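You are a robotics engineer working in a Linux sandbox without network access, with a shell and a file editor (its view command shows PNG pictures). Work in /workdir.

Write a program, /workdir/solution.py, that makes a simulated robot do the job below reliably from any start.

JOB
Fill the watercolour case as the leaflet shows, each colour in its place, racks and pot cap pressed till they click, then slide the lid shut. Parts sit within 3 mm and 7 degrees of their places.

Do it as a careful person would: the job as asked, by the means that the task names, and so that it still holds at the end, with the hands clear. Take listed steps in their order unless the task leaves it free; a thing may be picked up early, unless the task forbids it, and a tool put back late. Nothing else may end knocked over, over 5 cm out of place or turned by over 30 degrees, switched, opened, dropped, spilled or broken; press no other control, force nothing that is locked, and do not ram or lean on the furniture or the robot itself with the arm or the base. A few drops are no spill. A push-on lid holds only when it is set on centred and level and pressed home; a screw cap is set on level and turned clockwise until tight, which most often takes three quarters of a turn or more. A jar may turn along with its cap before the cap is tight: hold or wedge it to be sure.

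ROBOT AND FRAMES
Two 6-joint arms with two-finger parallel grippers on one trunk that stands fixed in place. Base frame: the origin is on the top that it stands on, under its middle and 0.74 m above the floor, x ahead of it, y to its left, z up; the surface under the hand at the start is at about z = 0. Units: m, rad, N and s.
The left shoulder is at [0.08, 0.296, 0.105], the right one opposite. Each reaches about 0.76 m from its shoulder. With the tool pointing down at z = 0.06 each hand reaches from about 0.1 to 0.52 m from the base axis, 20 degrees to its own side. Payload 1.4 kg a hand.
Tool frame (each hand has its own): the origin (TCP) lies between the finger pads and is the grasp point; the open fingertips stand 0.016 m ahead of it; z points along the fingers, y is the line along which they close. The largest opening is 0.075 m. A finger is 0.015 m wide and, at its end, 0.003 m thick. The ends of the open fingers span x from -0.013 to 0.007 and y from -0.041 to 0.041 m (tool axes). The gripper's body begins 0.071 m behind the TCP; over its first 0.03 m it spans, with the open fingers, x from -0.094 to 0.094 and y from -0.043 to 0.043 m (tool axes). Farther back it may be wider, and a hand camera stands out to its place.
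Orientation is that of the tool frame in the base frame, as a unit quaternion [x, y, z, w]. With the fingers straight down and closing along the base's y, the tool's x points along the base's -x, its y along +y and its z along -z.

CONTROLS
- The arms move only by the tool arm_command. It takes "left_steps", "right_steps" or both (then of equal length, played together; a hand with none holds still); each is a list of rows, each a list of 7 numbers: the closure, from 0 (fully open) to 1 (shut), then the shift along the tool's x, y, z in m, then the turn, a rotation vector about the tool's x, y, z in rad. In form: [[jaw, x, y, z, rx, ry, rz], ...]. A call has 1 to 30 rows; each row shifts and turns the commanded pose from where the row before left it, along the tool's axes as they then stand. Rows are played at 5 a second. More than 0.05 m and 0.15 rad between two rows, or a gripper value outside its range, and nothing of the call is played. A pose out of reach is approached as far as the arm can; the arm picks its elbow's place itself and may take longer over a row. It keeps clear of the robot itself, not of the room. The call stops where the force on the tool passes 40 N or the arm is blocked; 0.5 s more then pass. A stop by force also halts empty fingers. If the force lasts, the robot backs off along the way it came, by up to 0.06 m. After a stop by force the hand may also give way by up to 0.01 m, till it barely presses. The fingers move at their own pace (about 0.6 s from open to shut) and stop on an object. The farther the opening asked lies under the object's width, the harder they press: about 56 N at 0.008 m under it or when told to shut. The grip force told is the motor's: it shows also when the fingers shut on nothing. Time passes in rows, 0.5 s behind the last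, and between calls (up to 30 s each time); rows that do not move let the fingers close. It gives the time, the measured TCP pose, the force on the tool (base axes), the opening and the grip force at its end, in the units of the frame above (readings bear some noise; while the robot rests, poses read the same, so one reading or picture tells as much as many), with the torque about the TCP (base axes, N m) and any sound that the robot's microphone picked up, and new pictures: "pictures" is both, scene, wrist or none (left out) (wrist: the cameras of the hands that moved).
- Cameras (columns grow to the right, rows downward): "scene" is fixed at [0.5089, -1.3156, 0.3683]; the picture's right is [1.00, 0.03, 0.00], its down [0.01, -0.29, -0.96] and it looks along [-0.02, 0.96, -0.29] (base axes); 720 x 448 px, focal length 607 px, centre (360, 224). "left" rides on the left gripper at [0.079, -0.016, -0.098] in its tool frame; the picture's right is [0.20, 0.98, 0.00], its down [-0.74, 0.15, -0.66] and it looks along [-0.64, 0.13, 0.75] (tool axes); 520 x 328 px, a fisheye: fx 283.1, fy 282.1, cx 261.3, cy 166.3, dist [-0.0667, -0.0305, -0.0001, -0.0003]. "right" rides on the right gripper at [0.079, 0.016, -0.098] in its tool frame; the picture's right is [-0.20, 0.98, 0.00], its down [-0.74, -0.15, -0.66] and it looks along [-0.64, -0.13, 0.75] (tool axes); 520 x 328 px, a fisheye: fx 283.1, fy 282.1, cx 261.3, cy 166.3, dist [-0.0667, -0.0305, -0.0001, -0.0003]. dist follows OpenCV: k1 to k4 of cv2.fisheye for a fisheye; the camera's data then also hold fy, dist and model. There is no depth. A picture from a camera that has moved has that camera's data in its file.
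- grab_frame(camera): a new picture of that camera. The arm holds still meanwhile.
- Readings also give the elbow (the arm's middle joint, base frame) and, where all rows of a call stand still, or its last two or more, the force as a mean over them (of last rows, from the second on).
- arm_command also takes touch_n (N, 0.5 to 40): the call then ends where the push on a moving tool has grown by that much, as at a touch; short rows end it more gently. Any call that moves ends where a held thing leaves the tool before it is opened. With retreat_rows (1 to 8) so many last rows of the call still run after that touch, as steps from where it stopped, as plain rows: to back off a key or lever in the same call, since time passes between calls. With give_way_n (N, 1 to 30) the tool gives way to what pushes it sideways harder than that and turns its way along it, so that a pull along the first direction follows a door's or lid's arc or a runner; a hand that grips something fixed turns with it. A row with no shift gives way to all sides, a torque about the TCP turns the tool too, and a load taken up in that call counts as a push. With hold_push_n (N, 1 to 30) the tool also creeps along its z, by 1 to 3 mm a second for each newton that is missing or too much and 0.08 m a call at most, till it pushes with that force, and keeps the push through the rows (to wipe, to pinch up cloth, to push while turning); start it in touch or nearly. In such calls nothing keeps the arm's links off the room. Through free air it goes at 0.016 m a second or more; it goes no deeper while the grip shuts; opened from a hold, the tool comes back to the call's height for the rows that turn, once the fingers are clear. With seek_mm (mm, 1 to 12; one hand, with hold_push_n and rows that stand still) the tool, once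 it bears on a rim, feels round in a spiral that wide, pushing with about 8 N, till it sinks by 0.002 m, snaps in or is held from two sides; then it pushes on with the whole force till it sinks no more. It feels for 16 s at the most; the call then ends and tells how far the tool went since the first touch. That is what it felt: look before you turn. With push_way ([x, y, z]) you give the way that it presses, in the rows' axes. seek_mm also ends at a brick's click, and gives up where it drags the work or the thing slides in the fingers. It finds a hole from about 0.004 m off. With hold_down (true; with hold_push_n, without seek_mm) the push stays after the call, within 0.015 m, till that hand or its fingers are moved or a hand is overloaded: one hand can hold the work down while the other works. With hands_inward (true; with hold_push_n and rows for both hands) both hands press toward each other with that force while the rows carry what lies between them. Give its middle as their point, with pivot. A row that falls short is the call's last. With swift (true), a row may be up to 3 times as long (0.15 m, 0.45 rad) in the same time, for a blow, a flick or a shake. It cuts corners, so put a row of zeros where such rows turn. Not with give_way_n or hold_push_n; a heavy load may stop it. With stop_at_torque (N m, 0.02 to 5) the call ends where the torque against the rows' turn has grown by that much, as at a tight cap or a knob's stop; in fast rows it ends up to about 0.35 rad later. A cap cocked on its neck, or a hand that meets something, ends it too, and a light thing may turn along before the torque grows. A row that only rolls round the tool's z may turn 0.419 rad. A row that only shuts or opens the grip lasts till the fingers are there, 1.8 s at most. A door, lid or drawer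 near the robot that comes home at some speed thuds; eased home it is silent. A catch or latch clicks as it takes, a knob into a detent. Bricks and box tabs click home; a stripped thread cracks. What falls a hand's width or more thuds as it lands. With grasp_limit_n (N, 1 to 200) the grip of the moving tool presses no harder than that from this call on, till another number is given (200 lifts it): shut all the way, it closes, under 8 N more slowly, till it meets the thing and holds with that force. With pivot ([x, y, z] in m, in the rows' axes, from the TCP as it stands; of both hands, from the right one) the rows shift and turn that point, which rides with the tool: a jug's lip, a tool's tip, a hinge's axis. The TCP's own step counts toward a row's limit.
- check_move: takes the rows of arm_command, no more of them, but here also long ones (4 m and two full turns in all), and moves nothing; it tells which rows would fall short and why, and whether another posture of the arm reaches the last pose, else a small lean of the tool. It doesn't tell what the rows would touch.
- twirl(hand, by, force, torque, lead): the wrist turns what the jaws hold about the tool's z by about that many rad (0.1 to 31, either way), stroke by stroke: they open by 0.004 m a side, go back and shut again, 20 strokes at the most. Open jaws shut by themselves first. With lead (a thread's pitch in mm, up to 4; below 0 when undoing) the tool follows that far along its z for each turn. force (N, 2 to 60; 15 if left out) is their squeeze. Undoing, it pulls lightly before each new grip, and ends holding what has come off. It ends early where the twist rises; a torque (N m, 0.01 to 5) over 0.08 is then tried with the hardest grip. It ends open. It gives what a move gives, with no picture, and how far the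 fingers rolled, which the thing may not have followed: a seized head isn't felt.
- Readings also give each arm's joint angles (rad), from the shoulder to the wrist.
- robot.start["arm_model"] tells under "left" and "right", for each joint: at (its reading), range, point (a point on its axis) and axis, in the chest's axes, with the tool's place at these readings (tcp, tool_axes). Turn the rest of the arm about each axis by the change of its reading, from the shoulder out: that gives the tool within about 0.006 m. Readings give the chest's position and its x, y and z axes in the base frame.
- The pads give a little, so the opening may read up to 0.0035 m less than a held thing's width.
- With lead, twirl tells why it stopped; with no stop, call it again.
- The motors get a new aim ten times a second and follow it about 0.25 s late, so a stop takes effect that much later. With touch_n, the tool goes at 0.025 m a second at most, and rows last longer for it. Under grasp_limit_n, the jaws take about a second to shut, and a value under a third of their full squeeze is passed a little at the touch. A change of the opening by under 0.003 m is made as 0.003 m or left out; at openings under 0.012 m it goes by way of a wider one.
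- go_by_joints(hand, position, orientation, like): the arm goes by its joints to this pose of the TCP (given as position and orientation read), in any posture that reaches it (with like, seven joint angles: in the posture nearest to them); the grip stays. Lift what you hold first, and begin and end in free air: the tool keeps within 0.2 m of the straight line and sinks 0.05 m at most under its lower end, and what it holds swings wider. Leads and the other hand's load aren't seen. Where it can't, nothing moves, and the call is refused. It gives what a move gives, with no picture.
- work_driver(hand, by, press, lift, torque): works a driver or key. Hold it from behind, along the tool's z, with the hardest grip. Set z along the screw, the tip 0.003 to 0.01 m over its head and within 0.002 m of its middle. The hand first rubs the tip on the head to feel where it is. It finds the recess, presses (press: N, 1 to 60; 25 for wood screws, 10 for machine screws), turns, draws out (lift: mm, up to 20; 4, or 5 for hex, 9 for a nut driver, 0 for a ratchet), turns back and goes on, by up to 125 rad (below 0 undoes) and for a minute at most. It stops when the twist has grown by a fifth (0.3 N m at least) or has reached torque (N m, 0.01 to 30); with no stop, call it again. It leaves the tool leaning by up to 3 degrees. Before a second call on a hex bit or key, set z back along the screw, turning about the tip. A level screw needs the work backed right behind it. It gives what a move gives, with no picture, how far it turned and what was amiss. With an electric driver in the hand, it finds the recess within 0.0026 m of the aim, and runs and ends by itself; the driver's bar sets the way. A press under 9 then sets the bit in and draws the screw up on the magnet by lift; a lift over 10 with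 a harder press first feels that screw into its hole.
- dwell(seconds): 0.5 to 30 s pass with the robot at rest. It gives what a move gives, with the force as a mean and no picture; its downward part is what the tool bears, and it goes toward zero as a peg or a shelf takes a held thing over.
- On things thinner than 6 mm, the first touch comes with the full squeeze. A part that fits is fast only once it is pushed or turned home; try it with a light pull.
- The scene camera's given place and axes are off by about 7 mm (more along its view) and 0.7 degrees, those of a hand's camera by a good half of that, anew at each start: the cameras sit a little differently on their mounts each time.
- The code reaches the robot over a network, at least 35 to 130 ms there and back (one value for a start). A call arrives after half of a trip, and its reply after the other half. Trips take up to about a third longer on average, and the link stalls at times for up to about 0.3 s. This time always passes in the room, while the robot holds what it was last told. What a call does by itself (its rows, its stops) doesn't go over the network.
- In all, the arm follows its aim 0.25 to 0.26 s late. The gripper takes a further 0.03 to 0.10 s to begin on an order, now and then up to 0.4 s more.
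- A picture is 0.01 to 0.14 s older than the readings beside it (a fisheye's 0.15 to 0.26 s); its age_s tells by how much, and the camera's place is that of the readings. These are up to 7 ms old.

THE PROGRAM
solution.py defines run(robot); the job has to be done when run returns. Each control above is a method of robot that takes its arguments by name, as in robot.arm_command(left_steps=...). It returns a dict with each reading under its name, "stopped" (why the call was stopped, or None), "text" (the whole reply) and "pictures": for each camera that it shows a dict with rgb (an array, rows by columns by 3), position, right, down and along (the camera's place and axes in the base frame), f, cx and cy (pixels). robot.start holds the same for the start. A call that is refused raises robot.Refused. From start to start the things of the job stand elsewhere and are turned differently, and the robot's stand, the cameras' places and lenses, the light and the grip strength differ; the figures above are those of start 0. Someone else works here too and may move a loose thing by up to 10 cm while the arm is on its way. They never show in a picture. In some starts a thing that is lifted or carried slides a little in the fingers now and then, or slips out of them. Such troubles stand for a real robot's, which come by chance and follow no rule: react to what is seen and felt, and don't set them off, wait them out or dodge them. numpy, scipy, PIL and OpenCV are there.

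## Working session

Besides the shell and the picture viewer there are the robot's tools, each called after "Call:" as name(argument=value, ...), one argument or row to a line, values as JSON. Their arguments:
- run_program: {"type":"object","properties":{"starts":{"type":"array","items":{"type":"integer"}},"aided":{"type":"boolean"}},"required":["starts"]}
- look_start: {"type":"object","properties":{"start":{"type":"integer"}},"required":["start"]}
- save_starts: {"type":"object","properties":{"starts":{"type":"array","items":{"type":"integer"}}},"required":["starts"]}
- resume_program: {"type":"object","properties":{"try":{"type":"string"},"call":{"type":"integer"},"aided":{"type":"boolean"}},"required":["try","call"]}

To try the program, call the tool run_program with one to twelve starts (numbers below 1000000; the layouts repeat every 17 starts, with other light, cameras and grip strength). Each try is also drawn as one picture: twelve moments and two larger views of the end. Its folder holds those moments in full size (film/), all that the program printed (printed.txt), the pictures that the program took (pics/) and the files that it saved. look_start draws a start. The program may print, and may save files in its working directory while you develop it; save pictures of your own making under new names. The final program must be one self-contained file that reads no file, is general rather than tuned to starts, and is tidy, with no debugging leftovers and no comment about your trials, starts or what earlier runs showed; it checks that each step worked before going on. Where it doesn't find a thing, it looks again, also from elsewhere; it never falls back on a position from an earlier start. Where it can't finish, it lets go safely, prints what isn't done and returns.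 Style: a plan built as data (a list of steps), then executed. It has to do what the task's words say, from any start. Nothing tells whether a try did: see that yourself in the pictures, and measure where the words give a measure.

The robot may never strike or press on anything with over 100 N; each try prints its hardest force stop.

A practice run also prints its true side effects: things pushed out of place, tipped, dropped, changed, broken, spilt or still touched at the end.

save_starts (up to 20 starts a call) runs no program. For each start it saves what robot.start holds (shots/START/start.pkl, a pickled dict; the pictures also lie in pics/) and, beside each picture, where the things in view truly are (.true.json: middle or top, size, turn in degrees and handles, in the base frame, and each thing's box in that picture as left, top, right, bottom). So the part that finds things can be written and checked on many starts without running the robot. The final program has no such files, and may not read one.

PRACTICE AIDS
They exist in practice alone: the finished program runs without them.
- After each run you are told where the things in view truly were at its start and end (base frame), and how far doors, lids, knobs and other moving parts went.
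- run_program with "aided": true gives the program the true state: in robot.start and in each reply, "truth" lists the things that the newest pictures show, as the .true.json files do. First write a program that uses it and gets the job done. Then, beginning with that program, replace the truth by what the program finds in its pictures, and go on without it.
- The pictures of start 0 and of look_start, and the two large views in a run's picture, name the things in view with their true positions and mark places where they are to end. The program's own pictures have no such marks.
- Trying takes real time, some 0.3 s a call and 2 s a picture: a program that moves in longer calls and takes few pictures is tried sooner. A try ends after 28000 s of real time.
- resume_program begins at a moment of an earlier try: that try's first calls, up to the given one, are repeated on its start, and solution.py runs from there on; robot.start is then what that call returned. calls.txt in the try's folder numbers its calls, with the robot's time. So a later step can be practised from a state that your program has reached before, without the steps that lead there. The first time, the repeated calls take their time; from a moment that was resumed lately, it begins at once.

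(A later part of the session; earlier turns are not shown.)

```bash
cd /workdir && cat src/c_scene.py | sed -n 1,144p; grep -n "mouth\|overturn\|way_up\|openness" src/*.py | cut -c1-170; cat pv.py
```

```text
# ---------------------------------------------------------------- large things by their colour
# The bench frame lies about mid-way along the leaflet's foot, with x pointing to the wall behind it.

BOARD_PLACES = [shift(-0.185, 0.3), shift(-0.185, -0.3)]


def grey_gain(rgb, usable):
    """Gains that make the commonest greyish colour of a picture, the table's, neutral."""
    pixels = cv2.blur(rgb.astype(np.float32), (3, 3))[usable] + 4
    pixels = pixels[(pixels.min(1) > 45) & (pixels.max(1) < 235)]
    chroma = np.log(pixels[:, ::2] / pixels[:, 1:2])
    middle = np.array([-0.05, -0.03])
    for width in (0.2, 0.12, 0.06, 0.06):
        middle = np.average(chroma, 0, np.exp(-0.5 * (norm(chroma - middle) / width) ** 2) + 1e-9)
    return np.exp([-middle[0], 0, -middle[1]])


def worth(view, points):
    """From 0 to 1, how good a look a view has at points."""
    rays = view.eye - points
    return view.sees(view.project(points)) * ramp(norm(rays), 0.6, 0.25) * ramp(unit(rays)[..., 2], 0.4, 0.95) ** 2


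def best_place(score_of, T, xs, ys, degrees):
    """Of the shifts and turns of T, the pose that scores best, and its score."""
    poses = T @ flat(*combinations(xs, ys, np.multiply(degrees, DEG)))
    scores = np.concatenate([score_of(poses[first:first + 4000]) for first in range(0, len(poses), 4000)])
    return poses[scores.argmax()], scores.max()


def around(reach, step):
    return np.linspace(-reach, reach, 2 * int(np.ceil(reach / step - 1e-6)) + 1)


def sweep(view, wire_of, T, reach, turn, size):
    """The pose on most edges for a thing of this size, up to reach, lengthwise and across, and up to turn degrees from T."""
    wire = wire_of(apply(inv(T), view.eye), T[2, :3])
    wire = wire[::1 + len(wire) // 200]
    ahead, behind_it = (view.project(apply(T, wire[:, :3] + way * wire[:, 3:6])) for way in (1e-4, -1e-4))
    across = 2 * unit(ahead - behind_it)[:, ::-1] * (1, -1)
    sign, base = (wire[:, 6] == BRIGHT) * 1.0 - (wire[:, 6] == DARK), level(T, T[2, 3])

    def contrast(poses):
        pixels = view.project(apply(poses @ inv(base) @ T, wire[:, :3]))
        rise = sample(view.tone, pixels + across) - sample(view.tone, pixels - across)
        rise = np.where(sign, sign * rise.mean(-1), norm(rise) / np.sqrt(3)).clip(0)
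        return np.where(view.sees(pixels), rise / (rise + 0.6), 0.2).sum(-1)

    best, _ = best_place(contrast, base, *(around(far, 0.0012) for far in np.broadcast_to(reach, 2)), around(turn, 0.0015 / size / DEG))
    return best @ inv(base) @ T


def quad_marks(corners):
    """Points inside and just outside a flat four-cornered thing, with weights that tell them apart."""
    a, b, _, d = corners
    marks = np.linspace(0.08, 0.92, 6)
    spots = [(u, v, 1 / 36) for u in marks for v in marks]
    spots += [(*p, -1 / 24) for m in marks for e in (-0.1, 1.1) for p in ((m, e), (e, m))]
    return MM * np.array([a + u * (b - a) + v * (d - a) for u, v, _ in spots]), np.array(spots)[:, 2]


def find_bench(view):
    """The bench's pose from the scene camera, by the white leaflet and the two blue boards before it."""
    grey = view.tone.mean(2)
    paper = cv2.morphologyEx(grey, cv2.MORPH_CLOSE, np.ones((15, 15), np.uint8))
    paper = ramp(paper, *np.percentile(grey, (70, 98))) * ramp(cv2.blur(paper - grey, (21, 21)), -0.6, 0.6)
    blue = ramp(-warmth(view.tone), 0.12, 0.3)
    paper, blue = (cv2.GaussianBlur(np.float32(image) - 0.3, (0, 0), 2.5) for image in (paper, blue))
    patterns = [(paper, np.eye(4), *quad_marks(leaflet_corners()))]
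    patterns += [(blue, place, *quad_marks(rectangle(*BOARD_SIZE, BOARD_HEIGHT))) for place in BOARD_PLACES]

    def match(poses):
        total = 0
        for image, place, points, weights in patterns:
            pixels = view.project(apply(poses @ place, points))
            total = total + (sample(image, pixels) * view.sees(pixels)) @ weights
        return total

    T, _ = best_place(match, shift(0.5), around(0.39, 0.03), around(0.69, 0.03), around(90, 5))
    T, score = best_place(match, T, around(0.03, 0.005), around(0.03, 0.005), around(4, 1))
    return T if score > 0.7 else None


def find_leaflet(views, T):
    """The leaflet's pose, from its white border in close pictures; None if that doesn't show."""
    corners = leaflet_corners()
    wire = loop(corners, BRIGHT, 14)
    inward = 0.004 * np.cross(unit(np.cross(corners[1] - corners[0], corners[3] - corners[0])), wire[:, 3:6])

    def contrast(poses):
        total = 0
        for view in views:
            inner, outer = (view.project(apply(poses, wire[:, :3] + way)) for way in (inward, -inward))
            white, beside = sample(view.tone, inner), sample(view.tone, outer)
            rise = ramp(white.min(-1) - beside.max(-1), 0.3, 1.5) * ramp(np.abs(warmth(beside)), 0.3, 0.2)
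            total = total + (rise * view.sees(inner) * view.sees(outer)).sum(-1)
        return total

    T, _ = best_place(contrast, T, around(0.06, 0.004), 0, around(7, 1))
    T, _ = best_place(contrast, T, 0, around(0.18, 0.003), 0)
    T, score = best_place(contrast, T, around(0.004, 0.002), around(0.004, 0.002), around(1, 0.5))
    return T if score > 40 else None


MAP_CORNER = np.array([-0.7, -0.7])


def colour_map(views, mask_of, bench, height, step):
    """A plan of the bench at a height: how much each spot shows a colour, from 0 to 1."""
    x, y = np.meshgrid(np.arange(MAP_CORNER[0], 0.1, step), np.arange(MAP_CORNER[1], 0.7, step))
    points = apply(bench, np.dstack([x, y, 0 * x + height]))
    weights = [worth(view, points) ** 2 for view in views]
    marked = sum(weight * mask_of(sample(view.tone, view.project(points))) for view, weight in zip(views, weights))
    return np.float32(marked / (sum(weights) + 3e-4))


def find_box(views, bench, kind, T, reach, turn):
    """About where the case or a board stands, by its colour, up to reach and turn degrees from T; None if nowhere."""
    step = 0.005
    marked = colour_map(views, lambda tone: ramp(kind.warmth * warmth(tone), 0.12, 0.32), bench, kind.half[2], step)
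    points, weights = quad_marks(rectangle(*kind.half[:2] / MM, 0))

    def match(poses):
        return sample(marked, (apply(inv(bench) @ poses, points)[..., :2] - MAP_CORNER) / step) @ weights

    T, _ = best_place(match, T, around(reach, 0.015), around(reach, 0.015), around(turn, 7.5))
    T, score = best_place(match, T, around(0.015, 0.003), around(0.015, 0.003), around(6, 1.5))
    note("find_box", kind.name, "%.2f" % score)
    return T if score > 0.25 else None


def red_streaks(views, bench):
    """The level poses of long, thin, red patches."""
    def red(tone):
        return ramp(np.log(tone[..., 0] / tone[..., 1:].max(-1)), 0.12, 0.25) * ramp(tone[..., 1] / tone[..., 2], 1.12, 1.06)

    step = 0.002
    marked = cv2.morphologyEx(np.uint8(colour_map(views, red, bench, 0.016, step) > 0.4), cv2.MORPH_CLOSE, np.ones((3, 3)))
    for patch in cv2.findContours(marked, cv2.RETR_EXTERNAL, cv2.CHAIN_APPROX_SIMPLE)[0]:
        middle, sides, degrees = cv2.minAreaRect(patch)
        if step * max(sides) > 0.08 > 2 * step * min(sides):
            yield bench @ flat(*MAP_CORNER + step * np.array(middle), (degrees + 90 * (sides[0] < sides[1])) * DEG)
src/b_vision.py:194:    mouth = CASE_MOUTH.copy()
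src/b_vision.py:195:    inside = facing(mouth, eye)     # there the groove's lower edge shows better than the rim
src/b_vision.py:196:    mouth[inside, 2], mouth[inside, 6] = MM * GROOVE[0], DARK
src/b_vision.py:197:    wire = np.vstack([CASE_EDGES, mouth] + seats)
src/b_vision.py:284:    mouth = ring(WELL_MOUTH, WELL[1], BRIGHT) * (1, 1, 1, -1, -1, -1, 1)
src/b_vision.py:285:    return np.vstack([cylinder_wire(*WELL, eye, BRIGHT)] + [mouth] * bool(eye[2] > 0.3 * norm(eye)))
src/f_parts.py:47:    def __init__(self, name, count, wire, boxes, symmetry, turns=(), patch=None, propped=0, weight=0.0, outline=None, warmth=0, mouth=None):
src/f_parts.py:53:        self.mouth = mouth          # the inner radius of a hollow part's open end, in mm
src/f_parts.py:57:        self.overturn = pose(self.middle) @ OVER @ pose(-self.middle)
src/f_parts.py:82:WELL_KIND = Kind("well", 2, well_wire, [upright(16, 16, 17)], rot_z(ALL_ROUND), (ON_SIDE,), mouth=WELL_MOUTH)
src/f_parts.py:84:CAP_KIND = Kind("cap", 1, cap_wire, [upright(21.2, 21.2, 9)], rot_z(ALL_ROUND), (ON_SIDE,), (11, 11, 9), mouth=18.5)
src/i_find.py:142:        for way_up, leaning in [(k, False) for k in range(len(kinds[0].rests))] + [(0, True)]:
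src/i_find.py:144:                rest, outside, inside = kind.rests[way_up], views, case_views
src/i_find.py:145:                if way_up:      # a part that has fallen over looks like any white corner
src/i_find.py:150:                    count = 90 if kind.round and way_up and room.mishaps else 2 * room.missing(kind) + 8
src/j_grasps.py:35:def overturned(kind, grasps):
src/j_grasps.py:37:    return [replace(grasp, T=kind.overturn @ grasp.T, shut=kind.overturn @ grasp.shut, fitting=np.inf) for grasp in grasps]
src/j_grasps.py:61:    + overturned(CAP_KIND, across((0, 0, 4.5), (0, 0, 1), 43, FROM_ABOVE[FROM_ABOVE <= 0], floor=1.2)),
src/k_handler.py:20:def openness(view, kind, T, hidden):
src/k_handler.py:22:    mouth, shade = ring(kind.mouth, 2 * kind.half[2] / MM, BRIGHT, count=64) * (1, 1, 1, -1, -1, -1, 1), 1
src/k_handler.py:23:    if kind is CAP_KIND:    # in a shallow mouth only the far wall shows, darker than the floor
src/k_handler.py:25:        mouth = mouth[mouth[:, :3] @ toward < -0.4 * MM * kind.mouth]
src/k_handler.py:26:        inward = apply(T, mouth[:, :3]) + MM * np.arange(20)[:, None, None] * (T[:3, :3] @ toward)
src/k_handler.py:29:    found = fit(view, lambda eye, up: mouth, T, [0.0003] * 3 + [0.005] * 3, (2,), hidden=hidden)
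src/k_handler.py:30:    return shade * found.score if found.count > 0.75 * len(mouth) else None
src/k_handler.py:33:def way_up(view, kind, T, hidden):
src/k_handler.py:34:    """The pose of a hollow part that stands on one end, overturned if a picture shows that it is the other end."""
src/k_handler.py:35:    seen = openness(view, kind, T if T[2, 2] > 0 else T @ kind.overturn, hidden)
src/k_handler.py:37:    note("  mouth", seen, open_above)
src/k_handler.py:38:    return T @ kind.overturn if seen is not None and (seen < 0.33 if open_above else seen > 0.55) else T
src/k_handler.py:216:        if kind.mouth and reach > 0.005 and abs(part.T[2, 2]) > 0.9 and unit(view.eye - part.middle)[2] > 0.6:
src/k_handler.py:217:            part.T = way_up(view, kind, part.T, room.behind_walls)
from dl import *
import json
from PIL import Image
np.set_printoptions(precision=1,suppress=True,linewidth=200)
def pic(run,n):
    p=glob.glob(rundir(run)+'/pics/%03d_*.png'%n)[0]
    v=View(dict(json.load(open(p[:-3]+'json')),rgb=np.array(Image.open(p).convert('RGB')))); v.balance(grey_gain(v.rgb,~v.blocked)); v.name=p.split('_')[-1][:-4]
    v.tool=v.T@inv(MOUNTS[v.name]); return v
_w=loadck('079_start239','s0'); MOUNTS={a.name:a.nominal_mount for a in _w.arms}
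```

```bash
cd /workdir && cat src/j_grasps.py src/i_find.py
```

```text
# ---------------------------------------------------------------- choosing grasps

HOVER, SPARE, CUP_WALL = 0.055, 0.014, 0.002
AWKWARD = 3.0       # a part that costs more to take is drawn nearer first
TIP = MM * np.array([[-6, 0, 16], [7, 0, 16]])      # the corners of a fingertip, in the tool frame


@dataclass(eq=False)
class Grasp:
    T: np.ndarray       # the tool in the part's frame as it takes hold
    shut: np.ndarray    # the same once the fingers have shut and lined the part up
    opening: float
    width: float
    cost: float         # of taking the part so
    fitting: float      # the cost of leading it into its seat so
    by_rim: bool = False


def across(centre, lever, width, swings, turn=np.eye(4), most=30, skews=(0,), cost=0.0, floor=-np.inf):
    """Grasps that close along the y axis of turn, swung about it from straight down and skewed; in mm and degrees."""
    poses = turn @ rot_y(np.multiply(swings, DEG)) @ DOWN
    poses[:, :3, 3] = MM * (centre - poses[:, :3, 2] * lever)
    grasps = []
    for T, swing in zip(poses @ pose(-PAD), swings):
        T[2, 3] += max(0, MM * floor - apply(T, TIP)[:, 2].min())
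        for skew in skews if abs(swing) < 55 else (0,):
            askew = pose(MM * np.array(centre)) @ rot_z(skew * DEG) @ pose(-MM * np.array(centre))
            grasps.append(Grasp(askew @ T, T, MM * (width + 0.2 * abs(skew)) + SPARE, MM * width,
                                cost + abs(skew) / 20, (swing / 15) ** 2 if abs(swing) <= most else np.inf))
    return grasps


def overturned(kind, grasps):
    """The like of some grasps for a part that lies upside down."""
    return [replace(grasp, T=kind.overturn @ grasp.T, shut=kind.overturn @ grasp.shut, fitting=np.inf) for grasp in grasps]


def astride(kind, back, height, tilt, gap, end):
    """The tool in a cup's frame, tilted from straight down, with one fingertip so far back from its wall and the other a gap away."""
    return shift(0, -kind.half[0] - back, height) @ rot_x(tilt) @ shift(0, gap / 2, 0.016) @ rot_z(end) @ DOWN @ shift(-PAD[0])


def by_the_rim(kind):
    """Slanting grasps of a cup's near wall, for one that is too far away to be taken across."""
    tall = 2 * kind.half[2]
    return [Grasp(astride(kind, 0.005, 0.008, tilt, opening, end), astride(kind, 0, tall - 0.006, 0, CUP_WALL, end), opening, CUP_WALL,
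                  AWKWARD, np.inf, True)
            for tilt, end in zip(*combinations(np.arange(36, 80, 4) * DEG, HALF_TURN)) for opening in [tall / np.sin(tilt) + 0.004]]


ROUND_ABOUT, FROM_ABOVE, ASKEW = np.arange(-180, 180, 7.5), np.arange(-52.5, 53, 7.5), (0, -12, 12)
WALL_SPOTS = [((x, y, 37), 10, 0) for x in (-90, -45, 0, 45, 90) for y in (70, -70)] + [((-124, 0, 37), 8, np.pi / 2)]
GRASPS = {
    "pan": across((0, 0, 7), (5, 9, 4), 30, ROUND_ABOUT, skews=ASKEW) + across((0, 0, 7), (5, 9, 2), 20, ROUND_ABOUT, rot_z(np.pi / 2), -1),
    "rack": across((0, 0, 5), (0, 0, 2.5), 37, FROM_ABOVE, skews=ASKEW, floor=1.5),
    "well": across((0, 0, 8.5), (0, 0, 5), 32, ROUND_ABOUT) + by_the_rim(WELL_KIND),
    "pot": across((0, 0, 12), (0, 0, 6), 38, ROUND_ABOUT) + by_the_rim(POT_KIND),
    "cap": across((0, 0, 4.5), (0, 0, 1), 43, FROM_ABOVE, floor=1.2)
    + overturned(CAP_KIND, across((0, 0, 4.5), (0, 0, 1), 43, FROM_ABOVE[FROM_ABOVE <= 0], floor=1.2)),
    "brush": [grasp for end in HALF_TURN for x in (0, -25, 25, -70)
              for grasp in across((x, 0, 0), (0, 0, 0), 9, FROM_ABOVE, rot_z(end), 30 if abs(x) < 30 else -1,
                                  cost=abs(x) / 50, floor=-3.7)],
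    "lid": across((0, 0, 12), (0, 0, 1), 14, FROM_ABOVE, most=23, skews=ASKEW, floor=6),
    "case": [grasp for end in HALF_TURN for centre, width, yaw in WALL_SPOTS
             for grasp in across(centre, (0, 0, 0), width, (0, -15, 15, -30, 30), rot_z(yaw + end), cost=abs(centre[0]) / 100)],
    "board": [grasp for end in HALF_TURN for y in (55, -48)
              for grasp in across((-48, y, 11), (0, 0, 0), 18, FROM_ABOVE, rot_z(np.pi / 2 + end), floor=7.5)],
}


def hover(T, height=HOVER):
    """The pose that a tool pose is approached from."""
    return pose(height * unit(UP - T[..., :3, 2])) @ T


def tool_costs(room, arm, tools, opening, boxes, leeway=0.02):
    """How awkward it is to bring the tool to each pose from its hover; infinite where that can't be done."""
    q = inverse(arm.root, np.array([tools, hover(tools, 0.012), hover(tools)]))
    slack, tilt = arm.slack(q).min(0), tilt_of(tools @ DOWN)
    costs, able = np.full(slack.shape, np.inf), (slack > leeway) & (tilt < 65 * DEG)
    if able.any():
        q = q[:, able]
        gaps = in_batches(lambda some: room.clearance(arm, some, opening, None, boxes, planning=True), q.swapaxes(0, 1), 100).T
        gaps[0] += 0.002
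        costs[able] = (np.where(gaps.min(0) > 0.002, ramp(gaps.min(0), 0.006, 0.002) + 2 * ramp(gaps[1:].min(0), 0.006, 0.002), np.inf)
                       + 3 * ramp(arm.self_gap(q[0], opening), 0.014, 0.003) + 1.5 * ramp((q - arm.bend(q))[0, :, 2], 0.7, 0.42)
                       + 0.03 * np.abs(q[0, :, 4:]) @ (3, 1))
    for T in room.mishaps:
        costs += 1.5 * ramp(norm(tools[..., :3, 3] - T[:3, 3]), 0.12, 0.07) * ramp(norm(norm(tools[..., :3, :3] - T[:3, :3])), 0.6, 0.15)
    return costs + (tilt / (45 * DEG)) ** 2 + 0.6 * ramp(slack, 0.25, 0.02)


def grasp_costs(room, arm, grasps, poses, boxes, taking, seating):
    """How awkward each grasp of a part is at each of its poses."""
    openings = np.array([grasp.opening - 0.004 * seating for grasp in grasps])
    tools = poses @ np.array([grasp.T if taking else grasp.shut for grasp in grasps])[:, None]
    costs = np.zeros(tools.shape[:2]) + np.array([[grasp.cost if taking else 0] for grasp in grasps])
    for opening in np.unique(openings):
        costs[openings == opening] += tool_costs(room, arm, tools[openings == opening], opening, boxes, 0.14 if seating else 0.02)
    return costs


def uneven(room, kind, poses):
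    """Whether a part at each pose would lie on or by the edge of a board."""
    rim = kind.rim[::4]
    return np.ptp(room.ground(apply(poses, rim + 0.008 * unit(rim * (1, 1, 0)))), axis=-1) > 0


def free_places(room, part, arms):
    """A few level poses on even ground, clear of other things, that the arms reach with ease."""
    kind, points = part.kind, bench_points(room)
    points[:, 2] = room.ground(points)
    boxes = [(T, np.subtract(low, high[2] / 2), np.add(high, high[2] / 2)) for T, low, high in room.boxes([part]) if high[2] > BOARD_HEIGHT]
    reaches = np.array([norm(points[:, :2] - arm.root[:2]) for arm in arms])
    places = []
    for arm, reach in zip(arms, reaches):
        for yaw in [0] if kind.round else np.arange(0, (2 if kind is BRUSH_KIND else 1) * np.pi, np.pi / 4):
            poses = pose(points) @ rot_z(heading(points - arm.root) + yaw)
            gaps = room.plan_gap(poses, kind.rim, boxes)
            costs = np.where(gaps > 0.008, 3 * ramp(gaps, 0.04, 0.005), np.inf) + 3 * uneven(room, kind, poses)
            for off in (reach - 0.3, reach - 0.41, reach - 0.52, np.abs(reaches - 0.33).max(0)):
                best = (costs + 8 * np.abs(off) + norm(points - part.middle)).argmin()
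                places += [poses[best]] * bool(np.isfinite(costs[best]))
                costs = costs + ramp(norm(points - points[best]), 0.1, 0.03)
    return places


@dataclass
class Move:
    arm: Arm
    grasp: Grasp
    start: np.ndarray       # of the part's equal poses at either end, those that the grasp goes with
    end: np.ndarray
    cost: float = 0.0       # of taking the part
    last: bool = False      # whether it ends in the seat


def leaning(kind, T, place, degrees):
    """A part at rest at T, and the same tipped onto its edges by so much, about the axes of a level place."""
    middle = apply(T, kind.middle)
    poses = pose(middle) @ rot(degrees * DEG * np.vstack([0 * UP, place[:3, :2].T, -place[:3, :2].T])) @ pose(-middle) @ T
    lows = apply(poses, kind.rim)[..., 2].min(-1)
    return pose(np.outer(lows[0] - lows, UP)) @ poses


def first_move(room, arms, part, seat, fitters=()):
    """The first of the easiest moves, with regrasps where needed, by which one of the fitters seats a part.

    Without a seat the part is to stand upright anywhere. None if there are no such moves.
    """
    kind, holder = part.kind, next((arm for arm in arms if arm.held is part), None)
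    grasps = [grasp for grasp in GRASPS[kind.name] if part.T[2, 2] > 0.9 or not grasp.by_rim]
    if holder:      # its fingertips may meet the ground a little before the part does
        grasps.append(replace(holder.grasp, shut=inv(holder.hold) @ shift(z=-0.003), cost=np.inf, fitting=np.inf))
    toppled = len(kind.rests) > 1 and bool(holder or part.T[2, 2] < 0.7)

    def options(poses, taking, skip=(), seating=False):
        """By arm and grasp, the least cost at some poses, of which the first is preferred, and the equal pose that has it."""
        poses = (np.reshape(poses, (-1, 1, 4, 4)) @ kind.symmetry).reshape(-1, 4, 4)
        costs = np.array([grasp_costs(room, arm, grasps, poses, room.boxes([part, *skip]), taking, seating) for arm in arms])
        costs[..., len(kind.symmetry):] += 1
        tools = poses @ np.array([grasp.T for grasp in grasps])[:, None]
        top = apply(poses[0], kind.middle) + np.abs(poses[0, 2, :3]) @ kind.half * UP
        for lookouts in [tools] * (seating or taking) + [hover(tools)] * taking:
            eyes = np.array([apply(lookouts, arm.mount[:3, 3]) for arm in arms]).reshape(-1, 3)
            costs += 0.7 * room.behind_walls(eyes, top).reshape(costs.shape)
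        return [costs.min(-1), poses[costs.argmin(-1)]]

    def stop(place, rest, lean):
        """The options for setting the part down on a place and for taking it again."""
        T = room.settled(kind, place @ rest)
        return options(leaning(kind, T, place, lean) if toppled else T, False), options(T, True)

    def price(a, b):
        return 1.5 + (a[0] + b[0]).min()

    here, goals = options(part.T, True), []
    if holder:
        here[0] = np.where([[arm is holder and grasp is grasps[-1] for grasp in grasps] for arm in arms], 0, np.inf)
    if seat is not None:
        beneath = [other for other in room.parts if other.seat is not None and other.kind is HOLDERS.get(kind)
                   and norm((other.T - seat)[:2, 3]) < other.kind.half.max()]
        goals = [options(seat, False, beneath, True)]
        goals[0][0] = 2 * goals[0][0] + [[grasp.fitting if arm in fitters else np.inf for grasp in grasps] for arm in arms]
    ways = [(price(here, goal), goal) for goal in goals]
    if np.isfinite(here[0]).any() and min([cost for cost, _ in ways], default=np.inf) > 3.5:
        places = free_places(room, part, arms)
        stops = [stop(place, kind.rests[0], 28) for place in places]
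        onward = [(min((price(up, goal) for goal in goals), default=0), down) for down, up in stops]
        ways += [(price(here, down) + cost, down) for cost, down in onward]
        if not any(np.isfinite(cost) for cost, _ in ways):
            ends, lean = HALF_TURN + np.pi / 2 * kind.round, 0 if kind is CAP_KIND else 20
            stops += [stop(place @ rot_z(end), rest, lean) for place in places for end in ends for rest in kind.rests[1:3] * toppled]
            ways += [(price(here, down) + min(price(up, stand) + cost for cost, stand in onward), down) for down, up in stops]
    cost, there = min(ways, key=lambda way: way[0], default=(np.inf, None))
    if not np.isfinite(cost):
        return None
    best = np.unravel_index((here[0] + there[0]).argmin(), here[0].shape)
    return Move(arms[best[0]], grasps[best[1]], here[1][best], there[1][best], here[0][best], any(there is goal for goal in goals))


def awkward(room, part, move):
    """Whether a part had better be drawn nearer than taken by a move. Just behind a board, a cup's rim can't be hooked."""
    if move.grasp.by_rim and not room.boards[1].covers(part, part.kind.half[0] - 0.0055) and room.boards[1].covers(part, 0.06):
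        return True
    return move.cost > AWKWARD + 2.5 * (part.kind.round + move.grasp.by_rim)


def farthest_move(room, arms, part, path):
    """The move that slides a thing farthest along a path of poses, and the poses that it takes it through."""
    grasps, options = [grasp for grasp in GRASPS[part.kind.name] if np.array_equal(grasp.T, grasp.shut)], []
    for arm in arms:
        for poses in path @ part.kind.symmetry[:, None]:
            tools = poses[:, None] @ np.array([grasp.T for grasp in grasps])
            costs = tool_costs(room, arm, tools[0], grasps[0].opening, room.boxes([part]))
            able = np.isfinite(tool_costs(room, arm, tools, grasps[0].opening, []))
            for grasp, cost, count, T in zip(grasps, costs, np.cumprod(able, 0).sum(0), tools[0]):
                options.append((cost + grasp.cost + 3 * norm(T[:3, 3] - arm.root) - count, arm, grasp, poses[:count]))
    cost, arm, grasp, poses = min(options, key=lambda option: option[0])
    if not np.isfinite(cost) or len(poses) < 2:
        raise Trouble(f"the {part.kind.name} is out of reach")
    return Move(arm, grasp, poses[0], poses[-1]), poses


# ---------------------------------------------------------------- finding the parts

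VIEW_NOISE = np.diag([0.001, 0.001, 0.0004, 0.004, 0.004, 0.01]) ** 2
PLAN_HEIGHTS = MM * np.array([11, 15.5, 22, 30])


def top_tone(view, kind, T):
    """The tone of the middle of a part's upper face, on the scale of the ground round it; None if hidden."""
    top = np.abs(T[2, :3]) > 0.7
    spots = np.c_[(*combinations(*([np.sign(T[2, k])] if top[k] else np.linspace(-0.55, 0.55, 5) for k in range(3))),)]
    middle = kind.middle - (0.02, 0, 0) * np.array(kind is BRUSH_KIND)
    face = view.project(apply(T, middle + spots * kind.half))
    ground = view.project(apply(T, middle) * (1, 1, 0) + ring(38, 0, ANY)[:, :3])
    face, ground = (sample(view.tone, pixels)[view.sees(pixels)] for pixels in (face, ground))
    return TABLE_TONE * np.median(face, 0) / np.median(ground.max(1)) if len(face) > 8 < len(ground) else None


def depth_noise(view, kind, T):
    """One picture tells a small part's distance only roughly."""
    ray = np.r_[unit(apply(T, kind.middle) - view.eye), 0, 0, 0]
    return np.outer(ray, ray) * (0.00003 / kind.half.max()) ** 2


def examine(kind, T, views, spread, wire=None, noise=VIEW_NOISE, **options):
    """A part as fitted near T in several views, scored by how well they bear it out."""
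    doubt, scores, weights, tones = np.diag(np.square(spread)), [], [], []
    for view in views:
        error = noise + depth_noise(view, kind, T) * (wire is not None)
        found = fit(view, wire or kind.wire, T, doubt + error, (9, 6, 4, 2.5), paint_at(view, kind, T), **options)
        share = found.count / len((wire or kind.wire)(apply(inv(T), view.eye), T[2, :3]))
        if share < 0.3:
            continue
        scores.append(found.score)
        weights.append(share ** 2 * (0.05 + worth(view, apply(T, kind.middle))))
        tones.append(top_tone(view, kind, found.T))
        if found.score > 0.3:
            T = nudge(T, doubt @ np.linalg.solve(doubt + error, between(T, found.T)))
            doubt = np.linalg.inv(np.linalg.inv(doubt) + np.linalg.solve(np.eye(6) + found.info @ error, found.info))
    tones = [tone for tone in tones if tone is not None]
    return Part(kind, T, np.dot(scores, weights) / (sum(weights) + 0.02), np.median(tones, 0) if tones else None)


def best_views(views, kind, T, count=3):
    corners = apply(T, np.vstack([kind.corners[:8], kind.middle]))
    worths = [worth(view, corners).mean() * view.sees(view.project(corners)).mean() ** 2 for view in views]
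    return [views[k] for k in np.argsort(worths)[::-1][:count] if worths[k] > 0.15 * max(worths)]


def resting_part(room, kind, T, views):
    """The part that lies at about the level pose T, flat or leaning on an edge."""
    guesses = [room.settled(kind, T, grow) for grow in (0.002, -0.002)]
    views, parts = best_views(views, kind, guesses[0]), []
    for guess in guesses[:1 + (norm(between(*guesses)[3:]) > 0.05)]:
        spread = (0.003, 0.003, 0.0003, 0.008, 0.008, min(0.1, 0.003 / kind.half.max()))
        if kind is LID_KIND or norm(between(T, guess)[3:]) > 0.03:
            spread = np.maximum(spread, (0, 0, 0.0015, 0.04, 0.04, 0))
        parts.append(examine(kind, guess, views, spread))
    return parts[-1] if parts[-1].score > parts[0].score + 0.04 else parts[0]


def propped_parts(room, kind, T, views):
    """The parts that may lie at about the level pose T with one side up on another part."""
    T = room.settled(kind, T)
    middle, views, guesses = apply(T, kind.middle), best_views(views, kind, T), []
    for side in np.vstack([sign * (T[:3, :3] * kind.half).T[np.abs(T[2, :3]) < 0.7] for sign in (1, -1)]):
        lean = min(0.006 / norm(side), 0.4)
        guesses.append(pose(middle + lean * norm(side) * UP) @ rot(lean * np.cross(unit(side), UP)) @ pose(-middle) @ T)
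    parts = [examine(kind, guess, views, (0.004, 0.004, 0.002, 0.08, 0.08, 0.08)) for guess in guesses]
    return [replace(part, score=part.score - 0.07) for part in parts]


def merit(room, part):
    """A part's score, less for a wrong colour, as of a pan whose paint another one has."""
    if part.kind is LID_KIND:
        return part.score
    if part.tone is None:
        return part.score - 0.15
    strange = unlike(part.tone, TOP_TONES[part.kind.name])
    if part.kind is PAN_KIND and part.T[2, 2] > 0.7:
        part.paints = [part.tone]
        strange = match_paints(room.parts + [part])[1] - match_paints(room.parts)[1]
    return part.score - 0.02 * max(0, strange - 4)


def candidates(room, views, kind, rest, plan_at):
    """Level poses at which a part may lie one way up, the likeliest first."""
    if kind is BRUSH_KIND:
        return [T @ rot_z(end) @ shift(-MM * (BRUSH_BUTT + BRUSH_NECK) / 2) @ rest
                for T in red_streaks(views, room.bench) for end in HALF_TURN]
    wire = kind.wire(apply(inv(rest), 9 * UP), rest[2, :3])
    wire = np.c_[apply(rest, wire[:, :3]), wire[:, 3:6] @ rest[:3, :3].T]
    plan = plan_at(PLAN_HEIGHTS[np.abs(PLAN_HEIGHTS - np.median(wire[:, 2]) - MM * kind.propped).argmin()])
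    standing = abs(rest[2, 2]) > 0.9
    places = plan.blue_spots() if kind is CAP_KIND and standing else []
    places += plan.peaks(wire, 0 if kind.round and standing else np.pi)
    return [level(T) @ rot_z(end) @ rest for T in places for end in HALF_TURN[:2 - standing]]


def parts_in_case(room, kind, rest, views, plans, leaning):
    """The parts that may have fallen into the case and lie there about one way up, or lean far over from that."""
    leans = rot(apply(rot_z(np.arange(6) * np.pi / 3), np.array([0.6, 0, 0]))) if leaning else [np.eye(4)]
    guesses = []
    for floor, plan_at in plans.items() if views else ():
        places = [T for T in candidates(room, views, kind, rest, plan_at) if room.case.covers(Part(kind, T)) and room.vacant(Part(kind, T))]
        for T in places[:2 if leaning else 5]:
            middle = apply(T, kind.middle)
            guesses += [pose(middle + floor * UP) @ lean @ pose(-middle) @ T for lean in leans]
    parts = [examine(kind, T, views, (0.003, 0.003, 0.004, 0.25, 0.25, 0.15), hidden=room.behind_walls) for T in guesses]
    return list(filter(room.bears, parts))


def find_parts(room, views, points, case_views=(), hints=(), least=0.45):
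    """Add to the room's parts those missing ones that the views show among the points, or in the case.

    The hints are parts that fewer views have shown; they still count for something, since glare may hide a part.
    """
    hulls = [apply(room.case.T, CASE_KIND.corners), apply(room.leaflet, MM * leaflet_corners())]
    views = [view.without(hulls) for view in views]

    def plans(views, ground, points):
        return cache(lambda height: Mosaic(views, ground, points[:, :2].min(0), points[:, :2].max(0), height))

    def belief(part):
        """A part's merit, less if it lies in an unlikely way or place, or where a close look has found none."""
        ups = np.abs(part.T[2, :3]) > 0.7
        unlikely = 0 if part.T[2, 2] > 0.7 or part.kind is BRUSH_KIND else 0.08 if ups[0] or part.kind.round else 0.15
        if room.case.covers(part) and not any(other.kind is part.kind and other.seat is None for other in room.carried):
            unlikely += 0.2
        misses = sum(kind is part.kind and norm(place - part.middle) < 0.012 for kind, place in room.phantoms)
        return merit(room, part) - unlikely - 0.07 * min(misses, 2)

    def rank(part):
        return belief(part) - 0.12 * room.case.covers(part)     # the case is full of edges that deceive

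    plan_at = plans(views, room.ground, points)
    floors = {z: plans(case_views, lambda points, soft, z=z: z + 0 * points[..., 0], hulls[0])
              for z in MM * np.array([FLOOR + 1, 21, 28, 36])}
    for kinds in LOOK_ALIKES:
        found = [replace(hint, score=hint.score - 0.1) for hint in hints if hint.kind in kinds and not room.case.covers(hint)]
        for way_up, leaning in [(k, False) for k in range(len(kinds[0].rests))] + [(0, True)]:
            for kind in filter(room.missing, kinds):
                rest, outside, inside = kind.rests[way_up], views, case_views
                if way_up:      # a part that has fallen over looks like any white corner
                    white = [apply(part.T, bar) for part in room.parts for bar in WHITE_BARS.get(part.kind, ())]
                    outside, inside = ([view.without(white) for view in some] for some in (views, case_views))
                if not leaning:
                    places = [T for T in candidates(room, views, kind, rest, plan_at) if room.vacant(Part(kind, T))]
                    count = 90 if kind.round and way_up and room.mishaps else 2 * room.missing(kind) + 8
                    found += [resting_part(room, kind, T, outside) for T in places[:count]]
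                elif room.mishaps and kind in (RACK_KIND, LID_KIND):
                    level_ones = [part for part in found if part.kind is kind and room.vacant(part) and not room.case.covers(part)]
                    for part in sorted(level_ones, key=rank)[-4:]:
                        found += propped_parts(room, kind, levelled(part.T), outside)
                found += parts_in_case(room, kind, rest, inside, floors, leaning)
            for part in sorted(found, key=rank, reverse=True):
                if room.missing(part.kind) and (belief(part) > least if leaning else rank(part) > 0.56) and room.vacant(part):
                    room.parts.append(replace(part, score=belief(part)))
    room.name_paints()
```

```bash
cd /workdir && sed -n 270,305p src/b_vision.py; cat dl.py; cat sh.py; ls -d $(python3 -c "
from dl import *
print(rundir('081_start250'))" | tail -1)/*; 
```

```text
            end = ring(radius, z, side)
            wires.append(end[facing(end, eye)] * (1, 1, 1, -sign, -sign, 1, 1))
        else:
            end = ring(radius, z, face, count=44)
            wires.append(end[~(facing(end, eye) & (side == BLUE))] * (1, 1, 1, sign, sign, 1, 1))
    if norm(eye[:2]) > 2.5 * MM * radius:
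        for sign in (1, -1):
            angle = np.arctan2(eye[1], eye[0]) + sign * np.arccos(MM * radius / norm(eye[:2]))
            x, y = radius * np.cos(angle), radius * np.sin(angle)
            wires.append(edge(*[(x, y, 0), (x, y, height)][::sign], side, 3.5))
    return np.vstack(wires)


def well_wire(eye, up=UP):
    mouth = ring(WELL_MOUTH, WELL[1], BRIGHT) * (1, 1, 1, -1, -1, -1, 1)
    return np.vstack([cylinder_wire(*WELL, eye, BRIGHT)] + [mouth] * bool(eye[2] > 0.3 * norm(eye)))


def pot_wire(eye, up=UP):
    return cylinder_wire(*POT, eye, ANY)


def cap_wire(eye, up=UP):
    return cylinder_wire(*CAP, eye, BLUE, BLUE)


BRUSH_RADIUS, BRUSH_BUTT, BRUSH_NECK, BRUSH_FERRULE, BRUSH_TIP = 4.0, -78, 41, 64.5, 79


def brush_wire(eye, up=UP):
    """The outline of the handle, ferrule and hair; the origin lies on the axis, x runs to the tip."""
    side = BRUSH_RADIUS * unit(np.cross(eye, (1, 0, 0)))
    top = BRUSH_RADIUS * unit(eye * (0, 1, 1))
    butt, neck, end, tip = np.outer([BRUSH_BUTT + BRUSH_RADIUS, BRUSH_NECK, BRUSH_FERRULE, BRUSH_TIP - 3], (1, 0, 0))
    away = BRUSH_RADIUS * unit(np.cross(eye - MM * butt, side))
    return np.vstack([edge(butt - side, neck - side, PAINTED), edge(neck + side, butt + side, PAINTED),
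# load a checkpoint offline
from vw import *
import lib,types
def loadck(run,name):
    class U(pickle.Unpickler):
        def persistent_load(s,n): return None if n=='SPY' else getattr(lib,n)
    w=U(open(rundir(run)+'/ck_%s.pkl'%name,'rb')).load()[1]
    if w.room and not hasattr(w.room,'carried'): w.room.carried=[Part(k,np.eye(4)) for k in KINDS]
    for a in w.arms:
        if not hasattr(a,'nominal_root'): a.nominal_root=a.root
    return w
def mm(x): return '[%.1f %.1f %.1f | %.1f %.1f %.1f]'%(*(x[:3]/MM),*(x[3:]/DEG))
lib.note=lambda *a:print(*[mm(x) if isinstance(x,np.ndarray) and x.shape==(6,) else x for x in a])
# sh.py RUN from to [cols] [scale] [every]: contact sheet of a run's own pictures
import sys,glob,os,cv2,numpy as np
r,a,b=sys.argv[1],int(sys.argv[2]),int(sys.argv[3]); c=int(sys.argv[4]) if len(sys.argv)>4 else 4; s=float(sys.argv[5]) if len(sys.argv)>5 else .7; ev=int(sys.argv[6]) if len(sys.argv)>6 else 1
d=sorted(glob.glob('/workdir/runs/%s*'%r))[0]
ps=sorted((int(os.path.basename(p).split('_')[0]),p) for p in glob.glob(d+'/pics/*.png') if 'scene' not in p)
ps=[(n,p) for n,p in ps if a<=n<=b][::ev]; ims=[]
for n,p in ps:
    im=cv2.resize((255*(cv2.imread(p)/255.)**.8).astype(np.uint8),None,fx=s,fy=s,interpolation=cv2.INTER_AREA if s<1 else cv2.INTER_CUBIC); cv2.putText(im,str(n),(4,16),0,.55,(0,255,255),2); ims.append(im)
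ims+=[0*ims[0]]*(-len(ims)%c)
cv2.imwrite('/workdir/pics/a.png',np.vstack([np.hstack(ims[k:k+c]) for k in range(0,len(ims),c)])); print([n for n,_ in ps])
/workdir/runs/081_start250/calls.txt
/workdir/runs/081_start250/film
/workdir/runs/081_start250/film.png
/workdir/runs/081_start250/pics
/workdir/runs/081_start250/printed.txt
/workdir/runs/081_start250/solution.py
```

```bash
cd /workdir && python3 sh.py 081_start250 1835 1890 3 1 1
```

```text
[1837, 1840, 1843, 1850, 1857, 1860, 1863, 1869, 1876, 1879, 1882, 1885, 1890]
```

View /workdir/pics/a.png

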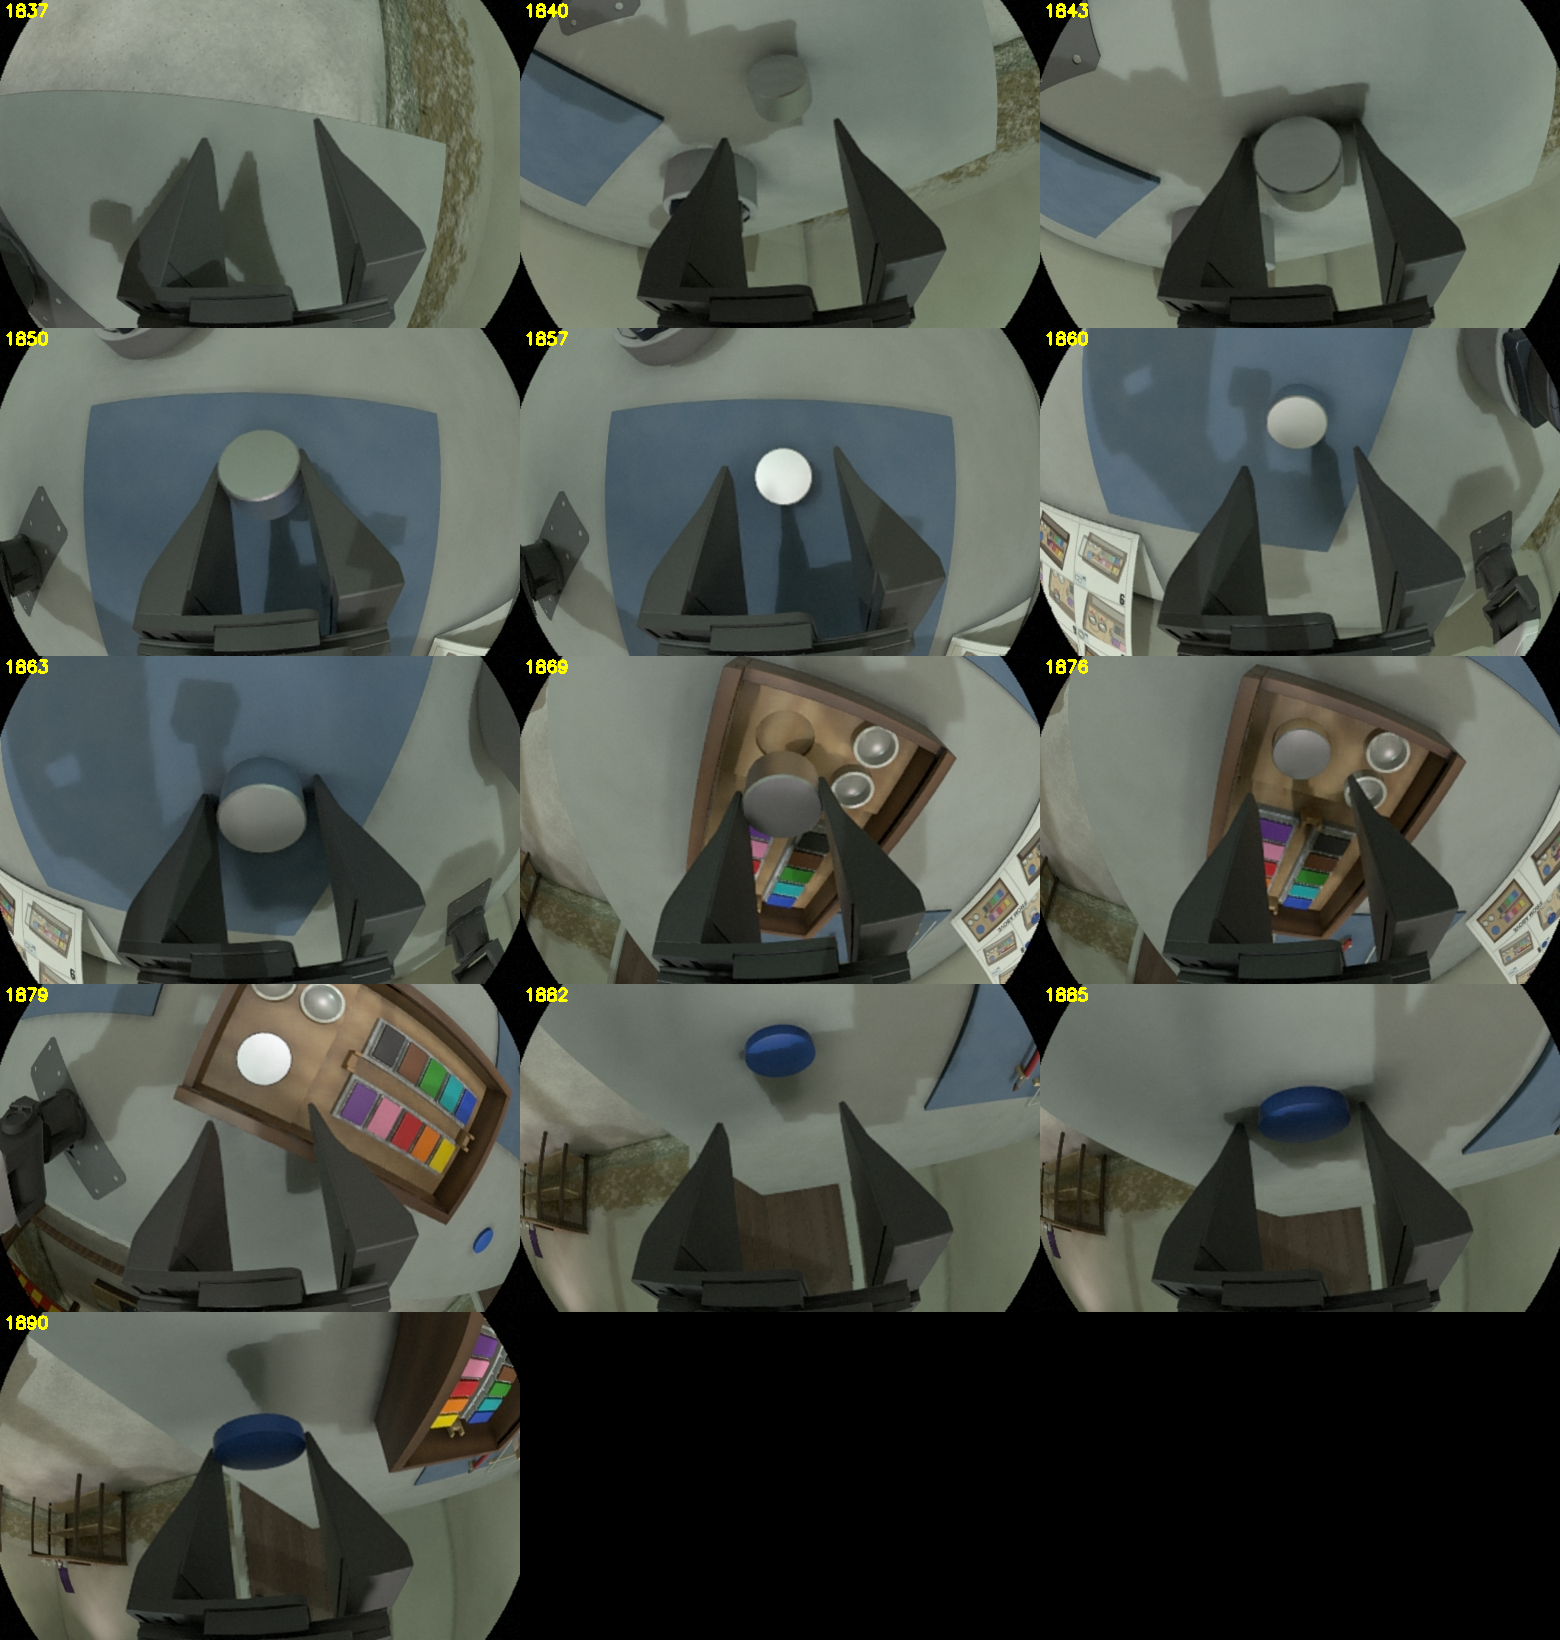

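```bash
cd /workdir && tail -5 runs/081_start250/printed.txt | cut -c1-200; grep -n "STEP" runs/079_start228/printed.txt | sed -n 16,22p | cut -c1-150; ./ev.sh 2>&1 | head -3; cat ev.sh
```

```text
click the pot cap: there was no click
click the pot cap: there was no click
click the pot cap: there was no click
click the pot cap: there was no click
Not done: click the pot cap, brush, lid, shut the lid, put the board back, take the hands away
awk: fatal: cannot open file `/workdir/runs//notes.txt' for reading: No such file or directory
#!/bin/bash
# ev.sh RUN from to : the notes that matter
awk -v a=$2 -v b=$3 '$1>=a && $1<=b' /workdir/runs/$1/notes.txt | grep -v "relocate\|find_box\| case [01]\|miss\|settle\|EXC $\|  >>\| touch \| put \[\| feel:\|mouth\| ways \| sweeps\| open N\| down \[" | sed 's/np.float64//g; s/ None//g; s/\x27//g' | cut -c1-${W:-135}
```

```bash
cd /workdir && grep -n "STEP pot\|STEP click the pot" runs/079_start228/notes.txt | cut -c1-100; a=$(grep "STEP pot [^c]" runs/079_start228/notes.txt | head -1 | awk '{print $1}'); python3 sh.py 079_start228 $a $((a+30)) 3 1 1
```

```text
538:1222 STEP pot s17 1522s
554:1245 STEP pot cap s18 1538s
572:1269 STEP click the pot cap s19 1553s
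[1224, 1227, 1230]
```

View /workdir/pics/a.png

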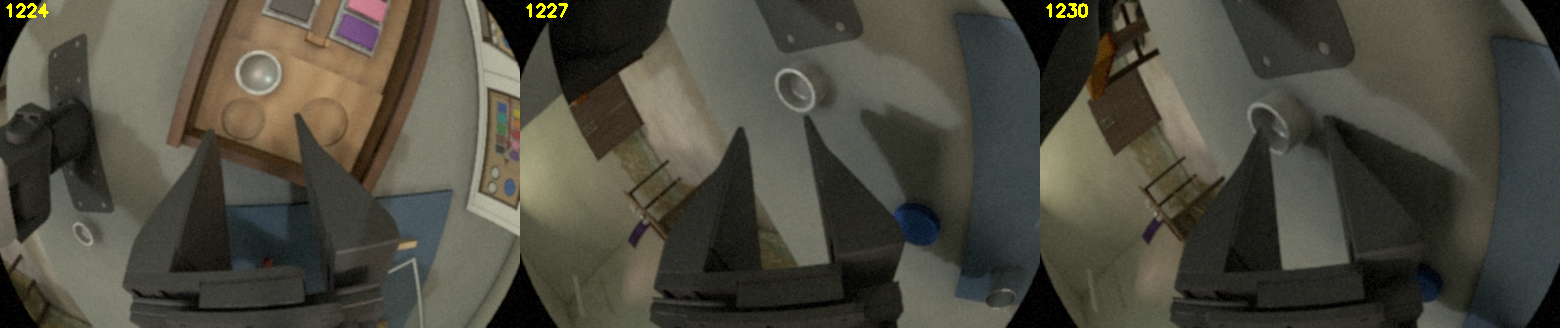

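```bash
cd /workdir && sed -n 538,556p runs/079_start228/notes.txt | cut -c1-120; cat rs.sh; python3 - <<'E'
from dl import *
import pickle
class U(pickle.Unpickler):
    def persistent_load(s,n): return None if n=='SPY' else getattr(lib,n)
for k in ('s17','s18'):
    print(U(open('runs/079_start228/ck_%s.pkl'%k,'rb')).load()[0])
E
```

```text
1222 STEP pot s17 1522s
1222 == pot right True cost 0.0 r 0.33 tilt 2>0 w 38 c 0.0
1225 spot pot None ['0.68'] [-1.6 2.9 2.9 | -0.2 0.1 0.1] tilt 2
1227 feel: seen 4.0 felt [2.2 2.2] [ 0.4 -0.2  7.3] step 14 depth 8
1228 spot pot None ['0.69'] [1.5 -1.7 -0.1 | -0.4 -0.4 0.8] tilt 2
1228 miss [ 5.5 -0.4 13.5]
1230 gap 36.3 19.9 [-0.4  1.4  0.2]
1234 held ['0.69', '0.69', '0.74'] 45 [-0.1 -0.0 0.1 | 0.3 -0.4 0.0] gap 36.3
1234 case 0.77 n 294 [0.7 -1.2 -1.1 | -0.4 0.6 -0.1]
1234 sweeps [7.  1.5]
1236 down [-0.2 2.0 4.5 | 0.1 0.6 0.2] [ 0.4 -2.1 -0. ]
1237 down [1.4 0.8 4.5 | 0.5 0.1 0.3] [-1.4 -0.9 -0. ]
1239 open None
1245 case 0.68 n 338 [-0.2 -0.4 -0.9 | -0.2 0.4 -0.1]
1245 case 0.74 n 219 [-0.6 1.8 -0.2 | 0.4 1.6 -0.1]
1245 SITS pot [0.56, 0.65] [0.1 0.1 0. ] None
1245 STEP pot cap s18 1538s
1245 == pot cap right True cost 0.6 r 0.25 tilt 1>0 w 43 c 0.0
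1248 spot cap None ['0.92'] [-0.1 -3.4 2.5 | 0.1 0.0 -0.1] tilt 1
#!/bin/bash
# rs.sh RUN ck END : build a resume test that stops before PLAN[END]
cd /workdir; sed "s/@R/$1/; s/@C/$2/; s/@E/$3/" x22.t > x22.py; ./build.sh dev.py x22.py; grep " $2 [0-9]*s$" runs/$1/notes.txt | cut -c1-100
1222
1245
```

```bash
cd /workdir && python3 sh.py 079_start228 1255 1330 4 .75 1
```

```text
[1259, 1266, 1269, 1272, 1278, 1285, 1288, 1291, 1294, 1300, 1308, 1311, 1315, 1318, 1324]
```

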